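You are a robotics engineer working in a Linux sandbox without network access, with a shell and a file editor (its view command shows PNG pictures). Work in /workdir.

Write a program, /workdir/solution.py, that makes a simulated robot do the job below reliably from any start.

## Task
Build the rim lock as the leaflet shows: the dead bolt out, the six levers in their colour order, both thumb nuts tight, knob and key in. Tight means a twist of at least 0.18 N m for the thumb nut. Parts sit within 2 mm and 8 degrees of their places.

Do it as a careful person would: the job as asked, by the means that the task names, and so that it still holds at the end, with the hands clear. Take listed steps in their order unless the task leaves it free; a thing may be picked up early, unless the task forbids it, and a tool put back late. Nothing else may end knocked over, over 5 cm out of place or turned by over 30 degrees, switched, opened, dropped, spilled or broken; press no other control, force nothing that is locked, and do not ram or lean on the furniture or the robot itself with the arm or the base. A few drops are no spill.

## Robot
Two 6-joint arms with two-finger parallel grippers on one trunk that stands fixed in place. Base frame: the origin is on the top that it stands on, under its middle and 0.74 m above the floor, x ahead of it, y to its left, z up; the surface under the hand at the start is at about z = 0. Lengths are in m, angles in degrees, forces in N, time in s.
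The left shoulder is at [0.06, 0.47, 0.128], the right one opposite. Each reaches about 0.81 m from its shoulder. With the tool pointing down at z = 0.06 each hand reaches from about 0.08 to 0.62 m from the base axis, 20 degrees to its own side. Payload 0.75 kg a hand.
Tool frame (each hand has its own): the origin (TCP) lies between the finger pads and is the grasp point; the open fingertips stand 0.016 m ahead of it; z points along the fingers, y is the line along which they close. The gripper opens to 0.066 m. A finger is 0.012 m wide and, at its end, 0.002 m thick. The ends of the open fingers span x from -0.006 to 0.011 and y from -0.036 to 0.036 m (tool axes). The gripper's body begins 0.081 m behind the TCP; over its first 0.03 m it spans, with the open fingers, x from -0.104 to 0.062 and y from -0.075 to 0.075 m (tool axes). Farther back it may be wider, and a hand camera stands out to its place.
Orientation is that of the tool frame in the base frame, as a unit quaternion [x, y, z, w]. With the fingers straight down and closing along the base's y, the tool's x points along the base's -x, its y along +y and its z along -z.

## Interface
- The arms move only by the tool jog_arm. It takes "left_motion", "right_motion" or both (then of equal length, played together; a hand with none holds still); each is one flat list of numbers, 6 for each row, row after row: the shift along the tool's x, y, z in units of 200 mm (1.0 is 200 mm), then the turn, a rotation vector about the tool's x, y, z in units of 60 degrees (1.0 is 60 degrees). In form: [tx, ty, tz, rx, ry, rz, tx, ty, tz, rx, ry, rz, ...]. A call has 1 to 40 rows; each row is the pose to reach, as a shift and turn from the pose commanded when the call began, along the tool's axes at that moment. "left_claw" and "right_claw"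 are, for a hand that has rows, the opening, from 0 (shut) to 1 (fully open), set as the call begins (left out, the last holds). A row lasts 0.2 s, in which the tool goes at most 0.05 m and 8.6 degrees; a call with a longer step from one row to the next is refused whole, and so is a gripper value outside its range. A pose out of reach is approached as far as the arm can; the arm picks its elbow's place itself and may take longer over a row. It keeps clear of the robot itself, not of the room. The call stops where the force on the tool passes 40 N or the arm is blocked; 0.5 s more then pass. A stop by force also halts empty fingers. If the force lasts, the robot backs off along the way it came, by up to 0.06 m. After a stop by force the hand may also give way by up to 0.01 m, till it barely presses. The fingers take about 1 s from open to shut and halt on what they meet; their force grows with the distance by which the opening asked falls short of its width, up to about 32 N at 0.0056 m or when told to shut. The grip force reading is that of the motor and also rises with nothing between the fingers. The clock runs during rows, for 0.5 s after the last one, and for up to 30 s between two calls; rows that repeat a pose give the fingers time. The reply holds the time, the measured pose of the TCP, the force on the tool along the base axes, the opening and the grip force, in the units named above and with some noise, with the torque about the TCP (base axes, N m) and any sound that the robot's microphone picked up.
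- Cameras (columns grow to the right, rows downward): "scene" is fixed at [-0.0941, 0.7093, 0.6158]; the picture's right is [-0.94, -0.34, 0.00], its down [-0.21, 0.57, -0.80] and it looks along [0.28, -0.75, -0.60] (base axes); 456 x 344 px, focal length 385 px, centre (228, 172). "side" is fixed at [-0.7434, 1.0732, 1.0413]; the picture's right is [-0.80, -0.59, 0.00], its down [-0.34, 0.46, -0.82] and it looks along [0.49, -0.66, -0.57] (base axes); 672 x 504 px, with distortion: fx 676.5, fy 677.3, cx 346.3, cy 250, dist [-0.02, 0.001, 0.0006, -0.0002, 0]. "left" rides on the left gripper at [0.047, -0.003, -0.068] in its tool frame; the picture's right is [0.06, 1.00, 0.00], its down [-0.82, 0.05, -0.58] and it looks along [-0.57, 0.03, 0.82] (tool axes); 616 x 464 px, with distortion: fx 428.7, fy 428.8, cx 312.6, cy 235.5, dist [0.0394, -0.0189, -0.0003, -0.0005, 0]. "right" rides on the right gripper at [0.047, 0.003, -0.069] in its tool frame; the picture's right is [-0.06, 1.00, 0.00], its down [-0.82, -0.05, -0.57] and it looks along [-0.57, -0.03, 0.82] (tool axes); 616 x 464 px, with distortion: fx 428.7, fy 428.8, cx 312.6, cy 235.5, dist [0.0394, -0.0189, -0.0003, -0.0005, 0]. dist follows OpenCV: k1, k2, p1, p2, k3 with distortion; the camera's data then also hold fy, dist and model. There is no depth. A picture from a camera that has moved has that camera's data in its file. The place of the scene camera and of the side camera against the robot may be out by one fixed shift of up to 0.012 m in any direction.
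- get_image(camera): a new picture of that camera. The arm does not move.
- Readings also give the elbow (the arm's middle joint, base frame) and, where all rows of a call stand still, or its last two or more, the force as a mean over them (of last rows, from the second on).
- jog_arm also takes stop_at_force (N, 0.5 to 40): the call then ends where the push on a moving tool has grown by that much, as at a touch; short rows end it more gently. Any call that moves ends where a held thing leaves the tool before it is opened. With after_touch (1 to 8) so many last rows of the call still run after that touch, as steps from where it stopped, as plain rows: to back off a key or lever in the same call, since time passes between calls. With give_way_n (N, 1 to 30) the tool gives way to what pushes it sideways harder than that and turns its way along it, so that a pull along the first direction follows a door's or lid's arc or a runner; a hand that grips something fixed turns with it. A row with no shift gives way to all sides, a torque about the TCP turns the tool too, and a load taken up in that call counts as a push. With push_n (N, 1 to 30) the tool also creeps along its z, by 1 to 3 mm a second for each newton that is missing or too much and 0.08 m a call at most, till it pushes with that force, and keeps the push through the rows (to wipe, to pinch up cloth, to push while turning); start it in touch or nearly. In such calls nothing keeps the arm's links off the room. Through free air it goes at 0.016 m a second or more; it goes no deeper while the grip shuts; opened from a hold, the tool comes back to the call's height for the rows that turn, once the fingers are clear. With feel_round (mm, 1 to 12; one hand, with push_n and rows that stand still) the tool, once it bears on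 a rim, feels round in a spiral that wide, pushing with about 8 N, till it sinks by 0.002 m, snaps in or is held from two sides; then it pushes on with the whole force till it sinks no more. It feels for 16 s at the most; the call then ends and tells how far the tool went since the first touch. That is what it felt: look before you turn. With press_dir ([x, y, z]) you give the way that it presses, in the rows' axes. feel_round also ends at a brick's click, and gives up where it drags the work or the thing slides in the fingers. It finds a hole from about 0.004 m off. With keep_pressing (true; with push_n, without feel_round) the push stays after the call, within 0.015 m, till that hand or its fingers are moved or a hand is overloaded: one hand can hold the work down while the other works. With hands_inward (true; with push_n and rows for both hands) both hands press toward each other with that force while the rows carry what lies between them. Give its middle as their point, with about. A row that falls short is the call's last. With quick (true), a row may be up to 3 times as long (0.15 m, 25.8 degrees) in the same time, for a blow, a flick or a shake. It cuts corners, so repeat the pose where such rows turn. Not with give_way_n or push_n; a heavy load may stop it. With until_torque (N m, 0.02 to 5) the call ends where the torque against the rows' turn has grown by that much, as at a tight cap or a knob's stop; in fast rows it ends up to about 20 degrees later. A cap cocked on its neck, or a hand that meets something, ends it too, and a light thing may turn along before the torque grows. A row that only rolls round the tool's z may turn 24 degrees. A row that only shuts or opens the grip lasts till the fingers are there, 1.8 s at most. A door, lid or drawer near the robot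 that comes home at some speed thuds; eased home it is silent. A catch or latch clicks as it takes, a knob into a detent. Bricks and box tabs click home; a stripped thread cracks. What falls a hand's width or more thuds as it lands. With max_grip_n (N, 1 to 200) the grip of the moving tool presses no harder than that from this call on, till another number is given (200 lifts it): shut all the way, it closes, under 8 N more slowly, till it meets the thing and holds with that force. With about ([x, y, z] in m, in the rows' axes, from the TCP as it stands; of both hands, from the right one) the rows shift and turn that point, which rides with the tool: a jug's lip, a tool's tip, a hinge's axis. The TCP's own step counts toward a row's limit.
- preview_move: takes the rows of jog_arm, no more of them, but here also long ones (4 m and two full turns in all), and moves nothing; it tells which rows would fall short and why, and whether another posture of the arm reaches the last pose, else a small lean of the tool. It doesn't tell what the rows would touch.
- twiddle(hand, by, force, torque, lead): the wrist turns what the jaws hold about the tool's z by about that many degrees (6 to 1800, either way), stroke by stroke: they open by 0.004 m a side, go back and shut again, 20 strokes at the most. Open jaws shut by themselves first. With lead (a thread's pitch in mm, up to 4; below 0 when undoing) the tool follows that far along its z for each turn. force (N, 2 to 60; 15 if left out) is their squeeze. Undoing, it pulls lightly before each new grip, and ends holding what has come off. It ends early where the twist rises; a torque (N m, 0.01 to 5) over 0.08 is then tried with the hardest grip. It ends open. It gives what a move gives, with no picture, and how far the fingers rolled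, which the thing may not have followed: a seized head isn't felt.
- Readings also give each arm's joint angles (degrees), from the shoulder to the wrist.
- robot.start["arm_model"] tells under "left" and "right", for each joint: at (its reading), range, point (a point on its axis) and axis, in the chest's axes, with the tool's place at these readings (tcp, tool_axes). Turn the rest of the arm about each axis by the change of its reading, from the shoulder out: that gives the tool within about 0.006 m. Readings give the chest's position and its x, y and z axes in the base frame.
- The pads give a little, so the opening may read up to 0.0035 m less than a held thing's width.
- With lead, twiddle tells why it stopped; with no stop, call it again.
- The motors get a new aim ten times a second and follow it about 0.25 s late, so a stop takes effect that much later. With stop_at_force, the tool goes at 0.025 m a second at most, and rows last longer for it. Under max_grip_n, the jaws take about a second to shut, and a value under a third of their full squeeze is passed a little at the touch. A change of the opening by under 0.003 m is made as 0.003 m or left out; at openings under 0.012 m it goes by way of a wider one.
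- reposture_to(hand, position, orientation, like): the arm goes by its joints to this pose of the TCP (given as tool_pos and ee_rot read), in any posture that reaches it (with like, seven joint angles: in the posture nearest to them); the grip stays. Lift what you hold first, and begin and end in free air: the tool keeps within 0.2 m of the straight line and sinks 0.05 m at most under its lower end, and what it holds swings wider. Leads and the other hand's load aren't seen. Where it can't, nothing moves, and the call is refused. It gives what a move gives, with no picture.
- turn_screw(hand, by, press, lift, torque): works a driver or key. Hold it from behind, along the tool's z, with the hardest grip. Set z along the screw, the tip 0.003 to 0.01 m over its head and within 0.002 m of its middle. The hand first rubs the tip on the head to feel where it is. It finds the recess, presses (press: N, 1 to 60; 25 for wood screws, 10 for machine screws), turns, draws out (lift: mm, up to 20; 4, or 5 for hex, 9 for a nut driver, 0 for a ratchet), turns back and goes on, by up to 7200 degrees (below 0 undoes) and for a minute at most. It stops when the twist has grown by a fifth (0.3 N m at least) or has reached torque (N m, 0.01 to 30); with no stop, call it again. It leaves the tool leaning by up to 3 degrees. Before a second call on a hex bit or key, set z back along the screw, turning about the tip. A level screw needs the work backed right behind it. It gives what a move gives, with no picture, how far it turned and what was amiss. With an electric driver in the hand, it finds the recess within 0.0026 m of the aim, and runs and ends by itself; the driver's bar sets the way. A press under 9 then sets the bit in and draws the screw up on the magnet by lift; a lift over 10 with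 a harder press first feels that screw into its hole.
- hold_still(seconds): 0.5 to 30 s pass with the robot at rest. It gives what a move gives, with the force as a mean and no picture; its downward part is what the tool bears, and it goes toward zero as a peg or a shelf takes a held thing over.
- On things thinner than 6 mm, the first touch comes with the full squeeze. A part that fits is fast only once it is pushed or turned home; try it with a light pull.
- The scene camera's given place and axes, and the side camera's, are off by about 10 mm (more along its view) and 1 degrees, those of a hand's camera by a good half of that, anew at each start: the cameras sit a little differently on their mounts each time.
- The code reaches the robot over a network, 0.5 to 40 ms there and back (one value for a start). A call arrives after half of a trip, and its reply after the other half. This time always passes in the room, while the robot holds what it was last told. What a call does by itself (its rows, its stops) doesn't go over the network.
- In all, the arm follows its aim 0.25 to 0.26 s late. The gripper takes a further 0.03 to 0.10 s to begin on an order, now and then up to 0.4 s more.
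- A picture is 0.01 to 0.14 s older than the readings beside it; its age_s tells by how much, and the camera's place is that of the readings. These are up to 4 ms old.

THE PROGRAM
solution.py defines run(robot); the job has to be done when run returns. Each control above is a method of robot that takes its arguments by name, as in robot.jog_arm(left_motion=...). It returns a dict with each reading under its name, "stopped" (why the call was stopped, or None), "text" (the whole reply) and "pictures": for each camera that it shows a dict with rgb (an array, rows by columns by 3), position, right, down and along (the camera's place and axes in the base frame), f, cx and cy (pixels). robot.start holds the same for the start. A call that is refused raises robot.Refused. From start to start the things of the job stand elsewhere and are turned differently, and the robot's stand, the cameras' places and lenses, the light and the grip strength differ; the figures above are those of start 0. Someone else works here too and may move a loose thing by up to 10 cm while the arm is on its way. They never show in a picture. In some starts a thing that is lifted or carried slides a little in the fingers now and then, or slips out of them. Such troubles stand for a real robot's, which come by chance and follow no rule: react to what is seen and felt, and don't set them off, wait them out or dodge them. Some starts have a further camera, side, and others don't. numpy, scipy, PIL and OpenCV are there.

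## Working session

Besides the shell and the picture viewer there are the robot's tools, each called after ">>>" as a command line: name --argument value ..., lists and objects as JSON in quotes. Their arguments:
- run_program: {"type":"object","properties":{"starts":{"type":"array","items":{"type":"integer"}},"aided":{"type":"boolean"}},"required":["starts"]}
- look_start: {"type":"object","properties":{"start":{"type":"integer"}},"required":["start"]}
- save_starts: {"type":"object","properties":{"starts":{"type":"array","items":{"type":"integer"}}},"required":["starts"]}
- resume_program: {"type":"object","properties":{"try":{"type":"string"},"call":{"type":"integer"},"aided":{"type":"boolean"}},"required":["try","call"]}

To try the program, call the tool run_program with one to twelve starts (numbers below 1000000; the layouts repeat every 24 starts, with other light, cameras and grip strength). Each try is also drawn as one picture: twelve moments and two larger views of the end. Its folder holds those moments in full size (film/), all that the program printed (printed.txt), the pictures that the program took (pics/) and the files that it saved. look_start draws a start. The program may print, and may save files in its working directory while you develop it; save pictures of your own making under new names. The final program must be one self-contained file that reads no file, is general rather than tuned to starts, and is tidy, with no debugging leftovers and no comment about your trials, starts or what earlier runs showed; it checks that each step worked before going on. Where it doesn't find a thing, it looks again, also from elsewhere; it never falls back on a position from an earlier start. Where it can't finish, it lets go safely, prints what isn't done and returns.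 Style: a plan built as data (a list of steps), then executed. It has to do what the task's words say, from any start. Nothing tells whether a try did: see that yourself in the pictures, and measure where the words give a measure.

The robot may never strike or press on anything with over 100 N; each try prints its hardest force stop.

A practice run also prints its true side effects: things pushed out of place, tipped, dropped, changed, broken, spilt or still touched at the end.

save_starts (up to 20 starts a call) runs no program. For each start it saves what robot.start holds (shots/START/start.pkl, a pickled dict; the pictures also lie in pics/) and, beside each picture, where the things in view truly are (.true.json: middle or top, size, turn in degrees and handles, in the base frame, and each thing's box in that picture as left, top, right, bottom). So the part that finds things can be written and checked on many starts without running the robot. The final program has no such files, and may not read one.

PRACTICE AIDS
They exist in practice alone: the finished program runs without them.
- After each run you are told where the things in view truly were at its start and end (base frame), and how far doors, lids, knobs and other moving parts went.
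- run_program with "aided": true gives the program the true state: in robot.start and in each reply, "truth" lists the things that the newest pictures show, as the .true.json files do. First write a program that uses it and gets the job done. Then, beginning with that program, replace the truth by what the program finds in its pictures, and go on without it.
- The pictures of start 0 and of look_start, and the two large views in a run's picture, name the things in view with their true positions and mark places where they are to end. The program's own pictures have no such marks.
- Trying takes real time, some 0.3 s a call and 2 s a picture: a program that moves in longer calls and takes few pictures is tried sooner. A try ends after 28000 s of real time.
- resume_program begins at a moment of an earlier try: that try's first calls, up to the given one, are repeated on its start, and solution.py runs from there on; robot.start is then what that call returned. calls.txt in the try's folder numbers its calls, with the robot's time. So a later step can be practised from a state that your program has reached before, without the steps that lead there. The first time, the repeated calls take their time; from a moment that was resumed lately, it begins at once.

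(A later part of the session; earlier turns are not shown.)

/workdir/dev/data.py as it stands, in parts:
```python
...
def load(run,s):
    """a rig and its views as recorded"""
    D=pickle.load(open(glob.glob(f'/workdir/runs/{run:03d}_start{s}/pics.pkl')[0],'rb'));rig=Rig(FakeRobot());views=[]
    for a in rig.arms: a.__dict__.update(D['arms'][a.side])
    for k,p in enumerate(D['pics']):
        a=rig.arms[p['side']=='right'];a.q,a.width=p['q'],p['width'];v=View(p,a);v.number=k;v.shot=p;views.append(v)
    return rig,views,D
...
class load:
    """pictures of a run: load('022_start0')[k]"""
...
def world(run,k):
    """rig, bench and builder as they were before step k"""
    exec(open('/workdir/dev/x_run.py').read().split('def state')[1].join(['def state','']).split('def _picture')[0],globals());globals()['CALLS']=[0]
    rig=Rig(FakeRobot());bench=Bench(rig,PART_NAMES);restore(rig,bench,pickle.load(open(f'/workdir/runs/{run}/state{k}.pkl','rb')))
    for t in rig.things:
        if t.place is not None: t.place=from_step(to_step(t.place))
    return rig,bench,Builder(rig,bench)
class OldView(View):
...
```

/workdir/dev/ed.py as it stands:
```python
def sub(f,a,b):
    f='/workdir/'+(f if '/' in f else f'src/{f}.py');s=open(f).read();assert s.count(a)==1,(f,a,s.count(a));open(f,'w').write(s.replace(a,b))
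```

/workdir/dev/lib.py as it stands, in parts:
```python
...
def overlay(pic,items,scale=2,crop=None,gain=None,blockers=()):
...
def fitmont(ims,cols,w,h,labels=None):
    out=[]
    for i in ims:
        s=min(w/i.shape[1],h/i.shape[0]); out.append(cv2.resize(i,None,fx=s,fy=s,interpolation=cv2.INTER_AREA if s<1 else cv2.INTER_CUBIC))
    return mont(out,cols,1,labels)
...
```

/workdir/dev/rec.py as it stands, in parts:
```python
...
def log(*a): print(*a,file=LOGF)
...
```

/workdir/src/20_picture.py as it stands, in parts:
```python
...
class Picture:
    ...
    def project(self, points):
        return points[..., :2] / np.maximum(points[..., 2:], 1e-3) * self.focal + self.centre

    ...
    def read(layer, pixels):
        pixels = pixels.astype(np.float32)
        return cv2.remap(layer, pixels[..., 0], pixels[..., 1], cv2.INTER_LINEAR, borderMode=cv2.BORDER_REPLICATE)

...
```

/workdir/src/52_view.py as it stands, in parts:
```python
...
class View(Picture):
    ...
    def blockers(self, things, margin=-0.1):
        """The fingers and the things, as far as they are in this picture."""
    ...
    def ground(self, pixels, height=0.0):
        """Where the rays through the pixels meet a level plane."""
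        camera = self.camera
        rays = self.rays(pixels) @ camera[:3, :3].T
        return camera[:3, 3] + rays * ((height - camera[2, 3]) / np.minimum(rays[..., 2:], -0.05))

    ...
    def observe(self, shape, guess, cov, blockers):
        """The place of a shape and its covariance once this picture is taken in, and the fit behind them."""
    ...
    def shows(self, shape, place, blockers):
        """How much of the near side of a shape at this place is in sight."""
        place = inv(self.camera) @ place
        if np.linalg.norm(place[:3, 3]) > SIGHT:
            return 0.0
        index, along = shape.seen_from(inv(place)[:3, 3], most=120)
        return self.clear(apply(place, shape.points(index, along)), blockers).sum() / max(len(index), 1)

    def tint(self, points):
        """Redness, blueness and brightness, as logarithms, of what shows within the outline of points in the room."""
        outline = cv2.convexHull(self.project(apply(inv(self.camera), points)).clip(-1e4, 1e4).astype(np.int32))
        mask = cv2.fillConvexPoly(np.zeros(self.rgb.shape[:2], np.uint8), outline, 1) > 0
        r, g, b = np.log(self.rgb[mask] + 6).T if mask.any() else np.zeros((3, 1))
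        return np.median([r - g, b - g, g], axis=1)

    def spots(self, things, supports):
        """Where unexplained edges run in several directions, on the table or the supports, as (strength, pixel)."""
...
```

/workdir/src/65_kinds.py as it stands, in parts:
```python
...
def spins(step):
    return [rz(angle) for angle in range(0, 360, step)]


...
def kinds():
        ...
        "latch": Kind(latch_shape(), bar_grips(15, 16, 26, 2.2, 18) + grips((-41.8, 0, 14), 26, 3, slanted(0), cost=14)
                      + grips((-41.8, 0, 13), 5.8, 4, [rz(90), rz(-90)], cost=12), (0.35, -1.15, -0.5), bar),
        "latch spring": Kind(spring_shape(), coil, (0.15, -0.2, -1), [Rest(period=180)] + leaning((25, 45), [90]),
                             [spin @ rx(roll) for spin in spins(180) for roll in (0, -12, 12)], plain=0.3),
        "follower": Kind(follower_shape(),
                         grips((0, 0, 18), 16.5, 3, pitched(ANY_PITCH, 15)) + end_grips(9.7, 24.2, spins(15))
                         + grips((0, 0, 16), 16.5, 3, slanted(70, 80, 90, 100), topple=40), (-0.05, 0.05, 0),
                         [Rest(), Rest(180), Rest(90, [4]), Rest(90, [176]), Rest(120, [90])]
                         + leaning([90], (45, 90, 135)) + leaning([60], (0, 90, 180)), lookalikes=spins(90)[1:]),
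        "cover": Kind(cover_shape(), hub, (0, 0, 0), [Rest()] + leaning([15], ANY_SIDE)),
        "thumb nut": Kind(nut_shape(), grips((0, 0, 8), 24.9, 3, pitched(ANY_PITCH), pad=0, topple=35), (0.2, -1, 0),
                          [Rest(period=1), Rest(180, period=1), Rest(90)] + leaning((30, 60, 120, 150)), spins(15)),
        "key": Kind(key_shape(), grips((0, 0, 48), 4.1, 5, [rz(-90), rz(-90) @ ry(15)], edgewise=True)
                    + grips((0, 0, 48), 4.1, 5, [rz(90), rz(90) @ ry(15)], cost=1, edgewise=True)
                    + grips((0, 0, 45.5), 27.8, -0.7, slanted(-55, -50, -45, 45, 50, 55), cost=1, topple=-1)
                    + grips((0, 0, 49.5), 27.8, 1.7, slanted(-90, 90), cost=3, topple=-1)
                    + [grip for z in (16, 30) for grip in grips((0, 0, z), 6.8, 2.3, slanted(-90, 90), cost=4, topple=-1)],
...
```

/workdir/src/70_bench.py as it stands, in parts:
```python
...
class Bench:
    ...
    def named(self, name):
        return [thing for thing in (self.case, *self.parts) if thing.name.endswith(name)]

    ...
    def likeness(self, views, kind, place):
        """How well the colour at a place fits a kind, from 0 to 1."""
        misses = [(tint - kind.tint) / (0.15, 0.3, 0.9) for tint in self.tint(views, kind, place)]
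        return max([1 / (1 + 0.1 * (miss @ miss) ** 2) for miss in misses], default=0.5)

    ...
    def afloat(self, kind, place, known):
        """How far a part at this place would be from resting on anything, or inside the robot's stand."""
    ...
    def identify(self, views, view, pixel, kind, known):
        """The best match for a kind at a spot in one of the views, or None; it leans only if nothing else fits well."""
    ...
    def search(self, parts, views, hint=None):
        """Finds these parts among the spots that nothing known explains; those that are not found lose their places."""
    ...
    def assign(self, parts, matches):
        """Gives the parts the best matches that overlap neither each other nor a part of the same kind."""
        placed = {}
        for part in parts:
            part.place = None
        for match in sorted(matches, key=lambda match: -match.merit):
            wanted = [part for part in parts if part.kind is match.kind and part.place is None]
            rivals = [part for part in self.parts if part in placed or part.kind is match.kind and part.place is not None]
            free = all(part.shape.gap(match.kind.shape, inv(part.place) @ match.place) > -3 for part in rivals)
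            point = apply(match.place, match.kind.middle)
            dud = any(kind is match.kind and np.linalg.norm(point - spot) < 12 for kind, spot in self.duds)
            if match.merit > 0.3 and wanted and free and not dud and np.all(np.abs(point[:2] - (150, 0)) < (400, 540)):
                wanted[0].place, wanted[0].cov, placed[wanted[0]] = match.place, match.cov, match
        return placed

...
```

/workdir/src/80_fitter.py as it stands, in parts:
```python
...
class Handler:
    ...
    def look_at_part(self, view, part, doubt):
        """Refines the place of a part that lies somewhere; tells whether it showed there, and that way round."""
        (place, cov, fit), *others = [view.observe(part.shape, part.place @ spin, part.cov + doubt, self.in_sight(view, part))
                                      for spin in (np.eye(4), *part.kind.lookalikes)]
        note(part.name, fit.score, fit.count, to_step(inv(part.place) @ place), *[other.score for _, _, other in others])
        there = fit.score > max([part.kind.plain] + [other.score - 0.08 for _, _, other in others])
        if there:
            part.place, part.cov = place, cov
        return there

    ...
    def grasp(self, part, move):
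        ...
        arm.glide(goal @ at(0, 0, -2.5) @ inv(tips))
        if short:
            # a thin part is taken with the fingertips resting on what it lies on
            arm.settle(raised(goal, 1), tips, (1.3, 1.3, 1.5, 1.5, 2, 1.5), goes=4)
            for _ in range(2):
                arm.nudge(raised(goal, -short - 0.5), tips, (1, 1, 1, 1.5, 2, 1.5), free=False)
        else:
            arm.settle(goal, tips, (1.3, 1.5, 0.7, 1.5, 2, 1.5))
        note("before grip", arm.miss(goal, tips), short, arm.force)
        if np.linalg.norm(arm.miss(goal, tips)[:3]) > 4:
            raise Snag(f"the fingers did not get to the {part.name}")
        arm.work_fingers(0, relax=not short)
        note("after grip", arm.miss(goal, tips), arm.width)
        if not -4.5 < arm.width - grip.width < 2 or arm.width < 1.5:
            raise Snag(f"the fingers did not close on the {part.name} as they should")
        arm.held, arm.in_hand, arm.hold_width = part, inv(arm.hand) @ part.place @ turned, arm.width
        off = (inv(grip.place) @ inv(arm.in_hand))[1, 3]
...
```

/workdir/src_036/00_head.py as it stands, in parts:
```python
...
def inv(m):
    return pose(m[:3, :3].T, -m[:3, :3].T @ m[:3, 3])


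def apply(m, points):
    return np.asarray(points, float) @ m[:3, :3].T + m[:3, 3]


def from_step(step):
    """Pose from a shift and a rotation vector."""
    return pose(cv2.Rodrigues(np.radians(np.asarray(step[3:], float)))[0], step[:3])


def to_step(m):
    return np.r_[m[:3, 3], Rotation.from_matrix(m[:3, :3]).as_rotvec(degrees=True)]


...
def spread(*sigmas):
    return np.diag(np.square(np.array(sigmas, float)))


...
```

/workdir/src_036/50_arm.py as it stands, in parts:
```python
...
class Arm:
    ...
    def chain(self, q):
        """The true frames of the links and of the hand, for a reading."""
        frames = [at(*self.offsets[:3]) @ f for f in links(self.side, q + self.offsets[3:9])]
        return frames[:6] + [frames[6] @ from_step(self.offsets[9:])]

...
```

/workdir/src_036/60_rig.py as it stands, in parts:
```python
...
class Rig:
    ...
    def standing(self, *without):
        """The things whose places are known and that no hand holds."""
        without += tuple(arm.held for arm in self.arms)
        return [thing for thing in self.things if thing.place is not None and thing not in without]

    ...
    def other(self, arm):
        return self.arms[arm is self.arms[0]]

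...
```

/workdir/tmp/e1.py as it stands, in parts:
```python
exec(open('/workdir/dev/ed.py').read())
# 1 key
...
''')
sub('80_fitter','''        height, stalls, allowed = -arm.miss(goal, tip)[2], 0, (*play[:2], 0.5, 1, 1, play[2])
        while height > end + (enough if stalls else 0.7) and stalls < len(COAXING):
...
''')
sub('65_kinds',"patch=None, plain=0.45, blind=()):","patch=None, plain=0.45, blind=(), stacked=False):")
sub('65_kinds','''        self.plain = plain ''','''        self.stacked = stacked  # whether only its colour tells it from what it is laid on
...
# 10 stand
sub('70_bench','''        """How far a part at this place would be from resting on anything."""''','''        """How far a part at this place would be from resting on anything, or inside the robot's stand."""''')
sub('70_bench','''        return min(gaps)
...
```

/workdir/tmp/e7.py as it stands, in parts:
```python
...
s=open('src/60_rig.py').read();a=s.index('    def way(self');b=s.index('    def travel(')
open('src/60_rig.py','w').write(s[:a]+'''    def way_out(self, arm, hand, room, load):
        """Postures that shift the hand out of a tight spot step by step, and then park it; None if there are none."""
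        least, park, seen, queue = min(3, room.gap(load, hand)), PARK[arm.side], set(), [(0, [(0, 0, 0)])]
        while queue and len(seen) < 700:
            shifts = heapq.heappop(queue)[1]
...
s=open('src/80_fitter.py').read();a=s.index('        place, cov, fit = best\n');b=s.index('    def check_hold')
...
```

>>> run_program --starts '[66,1049,1072,1004,1021,1020,1016,1003]' --aided true

```text
start 66: the program ran to its end; ended at 258 s after 100 calls; force stops 0; side effects: none; picture: runs/039_start66/film.png
truly, at the start (base frame, m): dead bolt middle [0.058, -0.214, 0.031], turned -90.0 degrees; red-marked lever middle [0.099, 0.198, 0.021], turned -92.0 degrees; white-marked lever middle [0.045, 0.298, 0.021], turned -92.0 degrees; blue-marked lever middle [0.157, 0.196, 0.021], turned -92.0 degrees; black-marked lever middle [0.103, 0.296, 0.021], turned -92.0 degrees; green-marked lever middle [0.041, 0.2, 0.021], turned -92.0 degrees; purple-marked lever middle [0.161, 0.294, 0.021], turned -92.0 degrees; packing washer middle [0.177, -0.31, 0.022], turned -90.0 degrees; key bush middle [0.28, 0.023, 0.005], turned -21.0 degrees; latch bolt middle [0.114, -0.214, 0.029], turned -90.0 degrees; knob follower middle [0.108, -0.057, 0.012], turned 135.0 degrees; latch spring middle [0.059, -0.32, 0.016], turned -180.0 degrees; rim lock cover middle [0.276, 0.184, 0.03], turned -94.0 degrees; door knob middle [0.345, -0.052, 0.034], turned -166.0 degrees; pipe key middle [0.176, -0.243, 0.042], turned -90.0 degrees; thumb nut middle [0.231, -0.204, 0.007], turned -152.0 degrees
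truly, at the end (base frame, m): dead bolt middle [0.058, -0.214, 0.031], turned -90.0 degrees; red-marked lever middle [0.099, 0.198, 0.021], turned -92.0 degrees; white-marked lever middle [0.045, 0.298, 0.021], turned -92.0 degrees; blue-marked lever middle [0.157, 0.196, 0.021], turned -92.0 degrees; black-marked lever middle [0.103, 0.296, 0.021], turned -92.0 degrees; green-marked lever middle [0.041, 0.2, 0.021], turned -92.0 degrees; purple-marked lever middle [0.161, 0.294, 0.021], turned -92.0 degrees; packing washer middle [0.177, -0.31, 0.022], turned -90.0 degrees; key bush middle [0.28, 0.023, 0.005], turned -21.0 degrees; latch bolt middle [0.114, -0.214, 0.029], turned -90.0 degrees; knob follower middle [0.108, -0.057, 0.012], turned 135.0 degrees; latch spring middle [0.059, -0.32, 0.016], turned -180.0 degrees; rim lock cover middle [0.276, 0.184, 0.03], turned -94.0 degrees; door knob middle [0.345, -0.052, 0.034], turned -166.0 degrees; pipe key middle [0.176, -0.243, 0.042], turned -90.0 degrees; thumb nut middle [0.231, -0.204, 0.007], turned -152.0 degrees

start 1049: the program ran to its end; ended at 247 s after 95 calls; force stops 0; side effects: none; picture: runs/039_start1049/film.png
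truly, at the start (base frame, m): dead bolt middle [0.032, -0.219, 0.031], turned -90.0 degrees; red-marked lever middle [0.082, 0.199, 0.021], turned -85.0 degrees; white-marked lever middle [0.015, 0.291, 0.021], turned -85.0 degrees; blue-marked lever middle [0.14, 0.204, 0.021], turned -85.0 degrees; black-marked lever middle [0.073, 0.296, 0.021], turned -85.0 degrees; green-marked lever middle [0.025, 0.193, 0.021], turned -85.0 degrees; purple-marked lever middle [0.131, 0.302, 0.021], turned -85.0 degrees; packing washer middle [0.149, -0.316, 0.022], turned -90.0 degrees; key bush middle [0.355, -0.071, 0.005], turned -75.0 degrees; latch bolt middle [0.088, -0.22, 0.029], turned -90.0 degrees; knob follower middle [-0.037, -0.318, 0.008], turned 88.0 degrees; latch spring middle [0.032, -0.325, 0.016], turned 180.0 degrees; rim lock cover middle [0.291, 0.251, 0.03], turned -73.0 degrees; door knob middle [0.206, -0.309, 0.034], turned -161.0 degrees; pipe key middle [0.15, -0.249, 0.042], turned -90.0 degrees; thumb nut middle [0.285, -0.075, 0.007], turned -128.0 degrees
truly, at the end (base frame, m): dead bolt middle [0.032, -0.219, 0.031], turned -90.0 degrees; red-marked lever middle [0.082, 0.199, 0.021], turned -85.0 degrees; white-marked lever middle [0.015, 0.291, 0.021], turned -85.0 degrees; blue-marked lever middle [0.14, 0.204, 0.021], turned -85.0 degrees; black-marked lever middle [0.073, 0.296, 0.021], turned -85.0 degrees; green-marked lever middle [0.025, 0.193, 0.021], turned -85.0 degrees; purple-marked lever middle [0.131, 0.302, 0.021], turned -85.0 degrees; packing washer middle [0.149, -0.316, 0.022], turned -90.0 degrees; key bush middle [0.355, -0.071, 0.005], turned -75.0 degrees; latch bolt middle [0.088, -0.22, 0.029], turned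 -90.0 degrees; knob follower middle [-0.037, -0.318, 0.008], turned 88.0 degrees; latch spring middle [0.032, -0.325, 0.016], turned 180.0 degrees; rim lock cover middle [0.291, 0.251, 0.03], turned -73.0 degrees; door knob middle [0.206, -0.309, 0.034], turned -161.0 degrees; pipe key middle [0.15, -0.249, 0.042], turned -90.0 degrees; thumb nut middle [0.285, -0.075, 0.007], turned -128.0 degrees

start 1072: the program ran to its end; ended at 239 s after 93 calls; force stops 0; side effects: none; picture: runs/039_start1072/film.png
truly, at the start (base frame, m): dead bolt middle [0.234, 0.192, 0.031], turned 89.0 degrees; red-marked lever middle [0.213, -0.17, 0.021], turned 95.0 degrees; white-marked lever middle [0.28, -0.262, 0.021], turned 95.0 degrees; blue-marked lever middle [0.156, -0.175, 0.021], turned 95.0 degrees; black-marked lever middle [0.222, -0.268, 0.021], turned 95.0 degrees; green-marked lever middle [0.271, -0.165, 0.021], turned 95.0 degrees; purple-marked lever middle [0.165, -0.273, 0.021], turned 95.0 degrees; packing washer middle [0.117, 0.29, 0.022], turned 89.0 degrees; key bush middle [0.306, 0.244, 0.005], turned 166.0 degrees; latch bolt middle [0.178, 0.193, 0.029], turned 89.0 degrees; knob follower middle [0.038, 0.356, 0.012], turned -179.0 degrees; latch spring middle [0.235, 0.298, 0.016], turned -1.0 degrees; rim lock cover middle [0.016, -0.249, 0.03], turned 80.0 degrees; door knob middle [0.022, -0.091, 0.034], turned 56.0 degrees; pipe key middle [0.116, 0.223, 0.042], turned 89.0 degrees; thumb nut middle [0.15, 0.371, 0.007], turned 24.0 degrees
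truly, at the end (base frame, m): dead bolt middle [0.234, 0.192, 0.031], turned 89.0 degrees; red-marked lever middle [0.213, -0.17, 0.021], turned 95.0 degrees; white-marked lever middle [0.28, -0.262, 0.021], turned 95.0 degrees; blue-marked lever middle [0.156, -0.175, 0.021], turned 95.0 degrees; black-marked lever middle [0.222, -0.268, 0.021], turned 95.0 degrees; green-marked lever middle [0.271, -0.165, 0.021], turned 95.0 degrees; purple-marked lever middle [0.165, -0.273, 0.021], turned 95.0 degrees; packing washer middle [0.117, 0.29, 0.022], turned 89.0 degrees; key bush middle [0.306, 0.244, 0.005], turned 166.0 degrees; latch bolt middle [0.178, 0.193, 0.029], turned 89.0 degrees; knob follower middle [0.038, 0.356, 0.012], turned -179.0 degrees; latch spring middle [0.235, 0.298, 0.016], turned -1.0 degrees; rim lock cover middle [0.016, -0.249, 0.03], turned 80.0 degrees; door knob middle [0.022, -0.091, 0.034], turned 56.0 degrees; pipe key middle [0.116, 0.223, 0.042], turned 89.0 degrees; thumb nut middle [0.15, 0.371, 0.007], turned 24.0 degrees

start 1004: the program ran to its end; ended at 222 s after 92 calls; force stops 0; side effects: none; picture: runs/039_start1004/film.png
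truly, at the start (base frame, m): dead bolt middle [0.057, -0.205, 0.031], turned -90.0 degrees; red-marked lever middle [0.088, 0.178, 0.021], turned -94.0 degrees; white-marked lever middle [0.038, 0.28, 0.021], turned -94.0 degrees; blue-marked lever middle [0.146, 0.173, 0.021], turned -94.0 degrees; black-marked lever middle [0.096, 0.275, 0.021], turned -94.0 degrees; green-marked lever middle [0.031, 0.182, 0.021], turned -94.0 degrees; purple-marked lever middle [0.154, 0.271, 0.021], turned -94.0 degrees; packing washer middle [0.175, -0.302, 0.022], turned -90.0 degrees; latch bolt middle [0.113, -0.205, 0.029], turned -90.0 degrees; knob follower middle [0.208, -0.274, 0.024], turned 76.0 degrees; latch spring middle [0.057, -0.311, 0.016], turned -180.0 degrees; rim lock cover middle [0.312, 0.206, 0.03], turned -93.0 degrees; door knob middle [-0.016, -0.292, 0.034], turned -108.0 degrees; pipe key middle [0.175, -0.235, 0.042], turned -90.0 degrees; thumb nut middle [0.335, -0.37, 0.007], turned 125.0 degrees; thumb nut middle [0.245, -0.217, 0.012], turned 85.0 degrees
truly, at the end (base frame, m): dead bolt middle [0.057, -0.205, 0.031], turned -90.0 degrees; red-marked lever middle [0.088, 0.178, 0.021], turned -94.0 degrees; white-marked lever middle [0.038, 0.28, 0.021], turned -94.0 degrees; blue-marked lever middle [0.146, 0.173, 0.021], turned -94.0 degrees; black-marked lever middle [0.096, 0.275, 0.021], turned -94.0 degrees; green-marked lever middle [0.031, 0.182, 0.021], turned -94.0 degrees; purple-marked lever middle [0.154, 0.271, 0.021], turned -94.0 degrees; packing washer middle [0.175, -0.302, 0.022], turned -90.0 degrees; latch bolt middle [0.113, -0.205, 0.029], turned -90.0 degrees; knob follower middle [0.208, -0.274, 0.024],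 turned 76.0 degrees; latch spring middle [0.057, -0.311, 0.016], turned -180.0 degrees; rim lock cover middle [0.312, 0.206, 0.03], turned -93.0 degrees; door knob middle [-0.016, -0.292, 0.034], turned -108.0 degrees; pipe key middle [0.175, -0.235, 0.042], turned -90.0 degrees; thumb nut middle [0.335, -0.37, 0.007], turned 125.0 degrees; thumb nut middle [0.245, -0.217, 0.012], turned 85.0 degrees

start 1021: the program ran to its end; ended at 226 s after 90 calls; force stops 0; side effects: none; picture: runs/039_start1021/film.png
truly, at the start (base frame, m): dead bolt middle [0.062, -0.213, 0.031], turned -89.0 degrees; red-marked lever middle [0.079, 0.197, 0.021], turned -96.0 degrees; white-marked lever middle [0.032, 0.3, 0.021], turned -96.0 degrees; blue-marked lever middle [0.137, 0.19, 0.021], turned -96.0 degrees; black-marked lever middle [0.09, 0.294, 0.021], turned -96.0 degrees; green-marked lever middle [0.022, 0.203, 0.021], turned -96.0 degrees; purple-marked lever middle [0.148, 0.288, 0.021], turned -96.0 degrees; packing washer middle [0.181, -0.308, 0.022], turned -89.0 degrees; key bush middle [-0.024, -0.255, 0.005], turned 68.0 degrees; latch bolt middle [0.118, -0.213, 0.029], turned -89.0 degrees; knob follower middle [0.335, -0.207, 0.012], turned -56.0 degrees; latch spring middle [0.063, -0.319, 0.016], turned -179.0 degrees; rim lock cover middle [0.306, 0.23, 0.03], turned -81.0 degrees; door knob middle [0.345, -0.333, 0.034], turned -11.0 degrees; pipe key middle [0.18, -0.241, 0.042], turned -89.0 degrees; thumb nut middle [0.299, -0.107, 0.007], turned -164.0 degrees
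truly, at the end (base frame, m): dead bolt middle [0.062, -0.213, 0.031], turned -89.0 degrees; red-marked lever middle [0.079, 0.197, 0.021], turned -96.0 degrees; white-marked lever middle [0.032, 0.3, 0.021], turned -96.0 degrees; blue-marked lever middle [0.137, 0.19, 0.021], turned -96.0 degrees; black-marked lever middle [0.09, 0.294, 0.021], turned -96.0 degrees; green-marked lever middle [0.022, 0.203, 0.021], turned -96.0 degrees; purple-marked lever middle [0.148, 0.288, 0.021], turned -96.0 degrees; packing washer middle [0.181, -0.308, 0.022], turned -89.0 degrees; key bush middle [-0.024, -0.255, 0.005], turned 68.0 degrees; latch bolt middle [0.118, -0.213, 0.029], turned -89.0 degrees; knob follower middle [0.335, -0.207, 0.012], turned -56.0 degrees; latch spring middle [0.063, -0.319, 0.016], turned -179.0 degrees; rim lock cover middle [0.306, 0.23, 0.03], turned -81.0 degrees; door knob middle [0.345, -0.333, 0.034], turned -11.0 degrees; pipe key middle [0.18, -0.241, 0.042], turned -89.0 degrees; thumb nut middle [0.299, -0.107, 0.007], turned -164.0 degrees

start 1020: the program ran to its end; ended at 245 s after 93 calls; force stops 0; side effects: none; picture: runs/039_start1020/film.png
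truly, at the start (base frame, m): dead bolt middle [0.037, -0.198, 0.031], turned -91.0 degrees; red-marked lever middle [0.074, 0.185, 0.021], turned -86.0 degrees; white-marked lever middle [0.009, 0.279, 0.021], turned -86.0 degrees; blue-marked lever middle [0.132, 0.19, 0.021], turned -86.0 degrees; black-marked lever middle [0.067, 0.283, 0.021], turned -86.0 degrees; green-marked lever middle [0.016, 0.181, 0.021], turned -86.0 degrees; purple-marked lever middle [0.125, 0.287, 0.021], turned -86.0 degrees; packing washer middle [0.153, -0.296, 0.022], turned -91.0 degrees; key bush middle [0.255, -0.151, 0.007], turned 29.0 degrees; latch bolt middle [0.093, -0.199, 0.029], turned -91.0 degrees; knob follower middle [-0.028, -0.155, 0.008], turned -80.0 degrees; latch spring middle [0.036, -0.304, 0.016], turned 179.0 degrees; rim lock cover middle [0.292, 0.26, 0.03], turned -115.0 degrees; door knob middle [-0.025, -0.215, 0.034], turned -70.0 degrees; pipe key middle [0.154, -0.229, 0.042], turned -91.0 degrees; thumb nut middle [0.269, -0.072, 0.007], turned 70.0 degrees
truly, at the end (base frame, m): dead bolt middle [0.037, -0.198, 0.031], turned -91.0 degrees; red-marked lever middle [0.074, 0.185, 0.021], turned -86.0 degrees; white-marked lever middle [0.009, 0.279, 0.021], turned -86.0 degrees; blue-marked lever middle [0.132, 0.19, 0.021], turned -86.0 degrees; black-marked lever middle [0.067, 0.283, 0.021], turned -86.0 degrees; green-marked lever middle [0.016, 0.181, 0.021], turned -86.0 degrees; purple-marked lever middle [0.125, 0.287, 0.021], turned -86.0 degrees; packing washer middle [0.153, -0.296, 0.022], turned -91.0 degrees; key bush middle [0.255, -0.151, 0.007], turned 29.0 degrees; latch bolt middle [0.093, -0.199, 0.029], turned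 -91.0 degrees; knob follower middle [-0.028, -0.155, 0.008], turned -80.0 degrees; latch spring middle [0.036, -0.304, 0.016], turned 179.0 degrees; rim lock cover middle [0.292, 0.26, 0.03], turned -115.0 degrees; door knob middle [-0.025, -0.215, 0.034], turned -70.0 degrees; pipe key middle [0.154, -0.229, 0.042], turned -91.0 degrees; thumb nut middle [0.269, -0.072, 0.007], turned 70.0 degrees

start 1016: the program ran to its end; ended at 529 s after 205 calls; force stops 0; side effects: none; picture: runs/039_start1016/film.png
truly, at the start (base frame, m): dead bolt middle [0.042, -0.205, 0.031], turned -100.0 degrees; red-marked lever middle [0.098, 0.199, 0.021], turned -78.0 degrees; white-marked lever middle [0.021, 0.283, 0.021], turned -78.0 degrees; blue-marked lever middle [0.154, 0.211, 0.021], turned -78.0 degrees; black-marked lever middle [0.078, 0.295, 0.021], turned -78.0 degrees; green-marked lever middle [0.041, 0.187, 0.021], turned -78.0 degrees; purple-marked lever middle [0.134, 0.307, 0.021], turned -78.0 degrees; packing washer middle [0.142, -0.321, 0.022], turned -100.0 degrees; latch bolt middle [0.097, -0.215, 0.029], turned -100.0 degrees; knob follower middle [0.224, -0.242, 0.01], turned -167.0 degrees; latch spring middle [0.025, -0.31, 0.016], turned 170.0 degrees; rim lock cover middle [0.295, 0.199, 0.03], turned -104.0 degrees; door knob middle [0.291, -0.317, 0.023], turned 68.0 degrees; pipe key middle [0.153, -0.255, 0.042], turned -100.0 degrees; thumb nut middle [0.326, 0.021, 0.007], turned 38.0 degrees; thumb nut middle [0.342, -0.157, 0.007], turned -46.0 degrees
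truly, at the end (base frame, m): dead bolt middle [0.042, -0.205, 0.031], turned -100.0 degrees; red-marked lever middle [0.098, 0.199, 0.021], turned -78.0 degrees; white-marked lever middle [0.021, 0.283, 0.021], turned -78.0 degrees; blue-marked lever middle [0.154, 0.211, 0.021], turned -78.0 degrees; black-marked lever middle [0.078, 0.295, 0.021], turned -78.0 degrees; green-marked lever middle [0.041, 0.187, 0.021], turned -78.0 degrees; purple-marked lever middle [0.134, 0.307, 0.021], turned -78.0 degrees; packing washer middle [0.142, -0.321, 0.022], turned -100.0 degrees; latch bolt middle [0.097, -0.215, 0.029], turned -100.0 degrees; knob follower middle [0.224, -0.242, 0.01], turned -167.0 degrees; latch spring middle [0.025, -0.31, 0.016], turned 170.0 degrees; rim lock cover middle [0.295, 0.199, 0.03], turned -104.0 degrees; door knob middle [0.291, -0.317, 0.023], turned 68.0 degrees; pipe key middle [0.153, -0.255, 0.042], turned -100.0 degrees; thumb nut middle [0.326, 0.021, 0.007], turned 38.0 degrees; thumb nut middle [0.342, -0.157, 0.007], turned -46.0 degrees

start 1003: the program ran to its end; ended at 251 s after 94 calls; force stops 0; side effects: none; picture: runs/039_start1003/film.png
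truly, at the start (base frame, m): dead bolt middle [0.069, -0.189, 0.031], turned -96.0 degrees; red-marked lever middle [0.099, 0.181, 0.021], turned -81.0 degrees; white-marked lever middle [0.027, 0.269, 0.021], turned -81.0 degrees; blue-marked lever middle [0.156, 0.19, 0.021], turned -81.0 degrees; black-marked lever middle [0.084, 0.278, 0.021], turned -81.0 degrees; green-marked lever middle [0.042, 0.172, 0.021], turned -81.0 degrees; purple-marked lever middle [0.141, 0.287, 0.021], turned -81.0 degrees; packing washer middle [0.177, -0.298, 0.022], turned -96.0 degrees; key bush middle [0.158, -0.384, 0.005], turned 37.0 degrees; latch bolt middle [0.125, -0.196, 0.029], turned -96.0 degrees; knob follower middle [-0.017, -0.307, 0.008], turned 53.0 degrees; latch spring middle [0.059, -0.295, 0.016], turned 174.0 degrees; rim lock cover middle [0.288, 0.256, 0.03], turned -90.0 degrees; door knob middle [0.356, -0.262, 0.034], turned -147.0 degrees; pipe key middle [0.184, -0.231, 0.042], turned -96.0 degrees; thumb nut middle [0.292, -0.062, 0.007], turned 88.0 degrees
truly, at the end (base frame, m): dead bolt middle [0.069, -0.189, 0.031], turned -96.0 degrees; red-marked lever middle [0.099, 0.181, 0.021], turned -81.0 degrees; white-marked lever middle [0.027, 0.269, 0.021], turned -81.0 degrees; blue-marked lever middle [0.156, 0.19, 0.021], turned -81.0 degrees; black-marked lever middle [0.084, 0.278, 0.021], turned -81.0 degrees; green-marked lever middle [0.042, 0.172, 0.021], turned -81.0 degrees; purple-marked lever middle [0.141, 0.287, 0.021], turned -81.0 degrees; packing washer middle [0.177, -0.298, 0.022], turned -96.0 degrees; key bush middle [0.158, -0.384, 0.005], turned 37.0 degrees; latch bolt middle [0.125, -0.196, 0.029], turned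 -96.0 degrees; knob follower middle [-0.017, -0.307, 0.008], turned 53.0 degrees; latch spring middle [0.059, -0.295, 0.016], turned 174.0 degrees; rim lock cover middle [0.288, 0.256, 0.03], turned -90.0 degrees; door knob middle [0.356, -0.262, 0.034], turned -147.0 degrees; pipe key middle [0.184, -0.231, 0.042], turned -96.0 degrees; thumb nut middle [0.292, -0.062, 0.007], turned 88.0 degrees
```

```bash
cd /workdir; for s in 66 1016 1049 1004; do cp -r runs/039_start$s/pics keep/039_start$s; done; for r in runs/039_start*; do echo "$(basename $r): $(grep -h 'RESULT\|^mem\|Error\|Lost' $r/log.txt | sed "s/RESULT //;s/(array(//;s/'//g;s/thumb //;s/key //;s/, / /g;s/  */ /g" | tr '\n' '|')"; done; grep -v "1 False" runs/039_start1016/log.txt | cut -c1-140 | head -40
```

```text
039_start1003: bush 2 1 [-2.3 -3.3 -0.8]) yaw -31 tilt 0 0)|follower 2 6 [-0.7 -1.7 0.5]) yaw -1 tilt 89 90)|nut 2 2 [ 11.3 108.7 -0.9]) yaw -91 tilt 0 0)|nut 2 2 [-3.1 -2.4 -0.9]) yaw -82 tilt 0 0)|knob 2 3 [-1.8 -3.3 -0.2]) yaw 174 tilt 0 0)|mem 450|
039_start1004: bush 2 1 [-2. -1. -0.8]) yaw -167 tilt 0 0)|follower 2 2 [-1.6 -1.2 0.1]) yaw -1 tilt 0 0)|nut 2 2 [-1.4 -1.2 -0.9]) yaw -125 tilt 0 0)|nut 2 3 [-2.3 -2. -0.1]) yaw -78 tilt 58 58)|knob 2 4 [-2. -1.5 -0.2]) yaw 170 tilt 0 0)|mem 459|
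039_start1016: bush 2 2 [ 1.7 2.7 -0.8]) yaw 129 tilt 0 0)|follower 50 138 [0.3 1.2 0. ]) yaw 0 tilt 120 120)|nut 2 2 [ 1.7 0.1 -0.9]) yaw -44 tilt 0 0)|nut 2 1 [ 1.2 0.4 -0.9]) yaw 48 tilt 0 0)|knob 2 3 [-0.8 0.6 0.6]) yaw 87 tilt 68 68)|mem 674|
039_start1020: bush 2 2 [-2.2 1.1 -0. ]) yaw -90 tilt 90 90)|follower 2 6 [-2.4 1. -0. ]) yaw 0 tilt 90 90)|nut 2 2 [60.6 46. -0.9]) yaw -65 tilt 0 0)|nut 2 2 [-1.5 1.9 -0.9]) yaw -71 tilt 0 0)|knob 2 3 [-1.7 0.8 -0.2]) yaw 91 tilt 0 0)|mem 450|
039_start1021: bush 2 1 [-5.7 2.8 -0.8]) yaw -63 tilt 0 0)|follower 2 7 [-3.8 2.1 0.1]) yaw 0 tilt 0 0)|nut 2 2 [-14.2 83.7 -0.9]) yaw 164 tilt 0 180)|nut 2 3 [-4.1 1.3 -0.9]) yaw 78 tilt 180 180)|knob 2 3 [-5.3 2.7 -0.2]) yaw 93 tilt 0 0)|mem 450|
039_start1049: bush 2 1 [ 6.8 1.8 -0.8]) yaw 62 tilt 0 0)|follower 2 2 [9.5 0.7 0. ]) yaw 0 tilt 90 90)|nut 2 2 [ 7. 1.7 -0.9]) yaw 126 tilt 0 0)|nut 2 2 [ 110.4 -149.2 -0.9]) yaw 134 tilt 0 0)|knob 2 3 [ 8.6 2.1 -0.2]) yaw 178 tilt 0 0)|mem 449|
039_start1072: bush 2 1 [-0.1 1.2 -0.8]) yaw -179 tilt 0 0)|follower 2 2 [-0.7 -1.3 0.1]) yaw 0 tilt 0 0)|nut 2 2 [-0.6 -0.8 -0.9]) yaw -29 tilt 0 0)|nut 2 2 [-131.7 -240.2 11.1]) yaw -26 tilt 0 0)|knob 2 3 [ 3.8 -1.6 -0.2]) yaw 2 tilt 0 0)|mem 458|
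039_start66: bush 2 1 [ 0.1 -3.6 -0.8]) yaw 27 tilt 0 0)|follower 2 2 [-2.9 -1.1 0.1]) yaw -1 tilt 0 0)|nut 2 5 [-254. 91.1 -0.9]) yaw 158 tilt 0 180)|nut 2 2 [-4.4 -3.6 -0.9]) yaw 61 tilt 180 180)|knob 2 3 [-2.9 -4.9 -0.2]) yaw 179 tilt 0 0)|mem 460|
   call 1 reposture_to None 
survey key bush [69.41 16.25  0.05 -0.13 -0.16 -0.98]
[74 p30] inspect key bush 2 0.88 [69.7  16.62 -0.38 -0.9  -0.16  2.73] 2
RESULT key bush 2 2 (array([ 1.7,  2.7, -0.8]), 'yaw', 129, 'tilt', 0, 0)
survey follower None
[189 p80] inspect follower 2 0.47 [ 230.78 -239.34   18.83   13.39 -119.09    7.58] 2
RESULT follower 50 138 (array([0.3, 1.2, 0. ]), 'yaw', 0, 'tilt', 120, 120)
survey thumb nut [327.91  21.33   0.24  -0.63  -0.92  -3.3 ]
[196 p82] inspect thumb nut 2 0.82 [327.77  21.06   1.13  -0.63  -0.37  -6.46] 2
RESULT thumb nut 2 2 (array([ 1.7,  0.1, -0.9]), 'yaw', -44, 'tilt', 0, 0)
survey thumb nut [ 342.77 -155.89    1.04   -0.33   -0.09   -0.19]
[201 p84] inspect thumb nut 2 0.73 [ 343.42 -156.43    1.66    1.57   -2.4     1.64] 2
RESULT thumb nut 2 1 (array([ 1.2,  0.4, -0.9]), 'yaw', 48, 'tilt', 0, 0)
survey knob [ 278.62 -345.35   11.36   13.59   89.    128.24]
[205 p86] inspect knob 2 0.6 [ 278.2  -345.38   11.15   11.82   88.51  127.09] 2
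RESULT knob 2 3 (array([-0.8,  0.6,  0.6]), 'yaw', 87, 'tilt', 68, 68)
mem 674
```

```bash
cd /workdir && cat > tmp/t18.py <<'E'
exec(open('/workdir/dev/data.py').read())
D=load('039_start1016');rig,bench,b=world('039_start1016',0);part=bench.named('follower')[0]
P=from_step([230.78,-239.34,18.83,13.39,-119.09,7.58]);ims=[];lab=[];known=rig.standing(part)
for k in list(range(0,29))+[79,80]:
    p=D[k];v=OldView(p,rig);v._cam=v.arm.chain(v.q)[-1]@v.arm.camera;bl=v.blockers(known)
    if v.shows(part.shape,P,bl)>.5:
        pl,_,f=v.observe(part.shape,P,spread(2,2,2,1,1,1),bl)
        print(k,round(f.score,2),f.count,round(f.distinct,2),round(np.linalg.norm(f.place[:3,3])),np.round(bench.tint([v],part.kind,pl),2),round(bench.likeness([v],part.kind,pl),2),round(bench.afloat(part.kind,pl,known),1))
        c=v.project(apply(f.place,part.kind.middle)).astype(int);r=int(14000/np.linalg.norm(f.place[:3,3]));box=(max(c[0]-r,0),max(c[1]-r,0),c[0]+r,c[1]+r)
        ims+=[overlay(v,[],4,box),overlay(v,[(part.shape,f.place)],4,box)];lab+=[str(k)]*2
cv2.imwrite('tmp/a.png',fitmont(ims[-8:],4,330,330,lab[-8:]))
E
python3 tmp/t18.py && echo ok
```

```text
0 0.33 293 1 439 [[-0.06  0.05 -0.09]] 1.0 0.4
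15 0.34 296 1 302 [[-0.06  0.05 -0.36]] 1.0 0.7
24 0.37 295 1 408 [[-0.07  0.06 -0.04]] 1.0 0.2
79 0.43 281 1 160 [[-0.06  0.03 -0.5 ]] 0.99 1.2
80 0.53 325 1 158 [[-0.05  0.03 -0.38]] 1.0 0.8
ok
```

View /workdir/tmp/a.png

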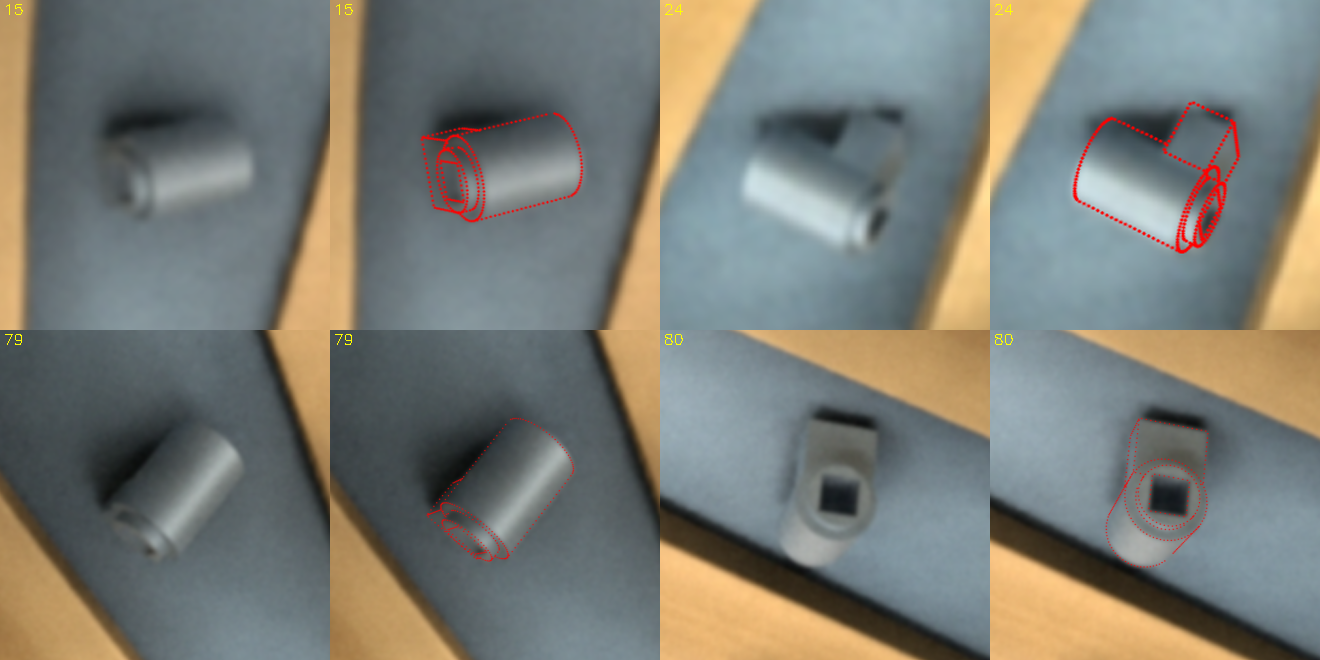

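```bash
cd /workdir && python3 - <<'E'
exec(open('dev/ed.py').read())
sub('65_kinds',"lookalikes=spins(90)[1:]),","plain=0.36, lookalikes=spins(90)[1:]),")
sub('70_bench',"""            if match.merit > 0.3 and wanted and free and not dud and np.all(np.abs(point[:2] - (150, 0)) < (400, 540)):
""","""            near = np.all(np.abs(point[:2] - (150, 0)) < (400, 540))
            if match.merit > 0.12 + match.kind.plain / 3 and wanted and free and near and not dud:
""")
sub('80_fitter',"[other.score - 0.08 for","[0.9 * other.score for")
import glob,re,collections,numpy as np
S=collections.defaultdict(list)
for f in glob.glob('runs/0[23][0-9]_start*/log.txt'):
    if f<'runs/027': continue
    L=open(f).read().split('\n')
    for a,b in zip(L,L[1:]):
        m=re.match(r'\[\d+ p\d+\] ([a-z ]+) (0\.\d+) (\d+) ',a)
        if m and ('before grip' in b or 'seated' in b): S[(m[1].split()[-1],'grip' if 'grip' in b else 'seat')].append(float(m[2]))
for k,v in sorted(S.items()): print(k,len(v),np.sort(v)[:4],np.median(v))
E
cat > tmp/t19.py <<'E'
exec(open('/workdir/dev/data.py').read())
for run in sys.argv[1:]:
    D=load(run);rig,bench,b=world(run,0);V=[]
    for k in range(len(D.pics)):
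        if D.pics[k]['call']>CALLS[0]: break
        v=OldView(D[k],rig);v._cam=v.arm.chain(v.q)[-1]@v.arm.camera;V.append(v)
    P=[p for p in bench.parts if not p.sure]
    for p in P: p.place=None
    print(run,[(p.name,round(float(m.merit),2),to_step(m.place)[:3].round().tolist()) for p,m in bench.search(P,V).items()])
E
python3 tmp/t19.py 039_start1016 039_start66 039_start1004
```

```text
('bolt', 'grip') 29 [0.76 0.77 0.77 0.78] 0.81
('bolt', 'seat') 68 [0.59 0.6  0.6  0.61] 0.755
('bush', 'grip') 30 [0.76 0.77 0.78 0.79] 0.85
('bush', 'seat') 29 [0.64 0.65 0.66 0.67] 0.75
('cover', 'grip') 31 [0.66 0.66 0.66 0.67] 0.72
('cover', 'seat') 29 [0.7  0.71 0.71 0.72] 0.73
('follower', 'grip') 22 [0.58 0.6  0.68 0.69] 0.77
('follower', 'seat') 22 [0.65 0.66 0.66 0.71] 0.775
('key', 'grip') 44 [0.56 0.58 0.6  0.62] 0.7
('key', 'seat') 24 [0.49 0.5  0.52 0.52] 0.595
('knob', 'grip') 17 [0.58 0.66 0.66 0.66] 0.69
('knob', 'seat') 16 [0.68 0.68 0.68 0.69] 0.715
('latch', 'grip') 20 [0.62 0.63 0.65 0.69] 0.735
('latch', 'seat') 67 [0.67 0.68 0.71 0.72] 0.76
('lever', 'grip') 123 [0.75 0.75 0.77 0.78] 0.88
('lever', 'seat') 124 [0.6  0.67 0.7  0.74] 0.89
('nut', 'grip') 93 [0.46 0.58 0.6  0.63] 0.77
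('nut', 'seat') 52 [0.64 0.67 0.68 0.68] 0.77
('spring', 'grip') 20 [0.48 0.49 0.51 0.52] 0.575
('spring', 'seat') 23 [0.35 0.37 0.38 0.39] 0.44
('washer', 'grip') 21 [0.76 0.78 0.79 0.79] 0.8
('washer', 'seat') 20 [0.71 0.71 0.72 0.74] 0.76
039_start1016 [('key bush', 0.87, [69.0, 16.0, 0.0]), ('thumb nut', 0.83, [328.0, 21.0, 0.0]), ('thumb nut', 0.75, [343.0, -156.0, 1.0]), ('knob', 0.55, [279.0, -345.0, 11.0])]
039_start66 [('key bush', 0.89, [279.0, 19.0, -1.0]), ('thumb nut', 0.78, [-24.0, -113.0, -0.0]), ('follower', 0.73, [102.0, -56.0, 2.0]), ('thumb nut', 0.71, [226.0, -207.0, 12.0]), ('knob', 0.67, [342.0, -57.0, -0.0])]
039_start1004 [('thumb nut', 0.79, [334.0, -371.0, 0.0]), ('key bush', 0.78, [251.0, -374.0, -1.0]), ('follower', 0.77, [206.0, -271.0, 15.0]), ('thumb nut', 0.64, [247.0, -219.0, 10.0]), ('knob', 0.56, [-18.0, -293.0, 1.0])]
```

```bash
cd /workdir && cat > tmp/t20.py <<'E'
exec(open('/workdir/dev/data.py').read())
D=load('039_start1016');rig,bench,b=world('039_start1016',0);part=bench.named('follower')[0]
P=from_step([230.78,-239.34,18.83,13.39,-119.09,7.58]);L=[p for p in bench.parts if not p.sure];V=[]
for k in range(len(D.pics)):
    if D.pics[k]['call']>CALLS[0]: break
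    v=OldView(D[k],rig);v._cam=v.arm.chain(v.q)[-1]@v.arm.camera;V.append(v)
for known in rig.standing(*L),rig.standing(part):
    S=sorted([(s,k,px) for k,v in enumerate(V) for s,px in v.spots(known,bench.boards+bench.holders)],key=lambda s:-s[0])
    print(len(S),[(i,k,round(float(s),2)) for i,(s,k,px) in enumerate(S) if np.linalg.norm(V[k].ground(px,8)[:2]-(224,-242))<25])
    print([(round(float(s),1),*V[k].ground(px,8)[:2].round().astype(int).tolist()) for s,k,px in S[:36]])
for k in (15,24):
    m=bench.identify(V,V[k],V[k].project(apply(inv(V[k].camera)@P,part.kind.middle)),part.kind,known);print(m and (m.merit,to_step(m.place).round()))
E
python3 tmp/t20.py
```

```text
48 [(30, 0, 1.39), (32, 24, 1.35), (38, 15, 1.15), (45, 0, 0.72)]
[(3.3, 72, 17), (2.5, 68, 18), (2.5, 71, 17), (2.4, 72, 17), (2.3, 70, 13), (2.3, 344, -158), (2.2, 71, 17), (2.2, 72, 18), (2.2, 72, 14), (2.2, 328, 23), (2.1, 300, -294), (2.1, 71, 16), (2.1, 72, 18), (2.0, 72, 17), (1.9, 66, 18), (1.9, -85, -92), (1.9, 352, -155), (1.9, 328, 23), (1.9, -74, -88), (1.8, 327, 19), (1.8, 326, 20), (1.8, 326, 20), (1.8, 341, -154), (1.8, 326, 21), (1.8, -80, -139), (1.8, 326, 21), (1.6, 341, -155), (1.5, 296, -316), (1.5, 328, 14), (1.4, 325, 12), (1.4, 232, -252), (1.4, -119, -91), (1.3, 228, -248), (1.3, 69, 15), (1.2, -65, -172), (1.2, 293, -293)]
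12 [(3, 0, 1.39), (5, 24, 1.35), (8, 15, 1.15), (11, 0, 0.72)]
[(1.9, -85, -92), (1.9, -74, -88), (1.8, -80, -139), (1.4, 232, -252), (1.4, -119, -91), (1.3, 228, -248), (1.2, -65, -172), (1.2, -72, -107), (1.2, 230, -236), (1.1, -52, -137), (1.1, 445, -547), (0.7, 209, -242)]
(np.float64(0.29274934990555623), array([ 232., -239.,   20.,   -1., -116.,   -3.]))
(np.float64(0.17186277539328706), array([ 232., -249.,   13.,   92.,  -87.,  -63.]))
```

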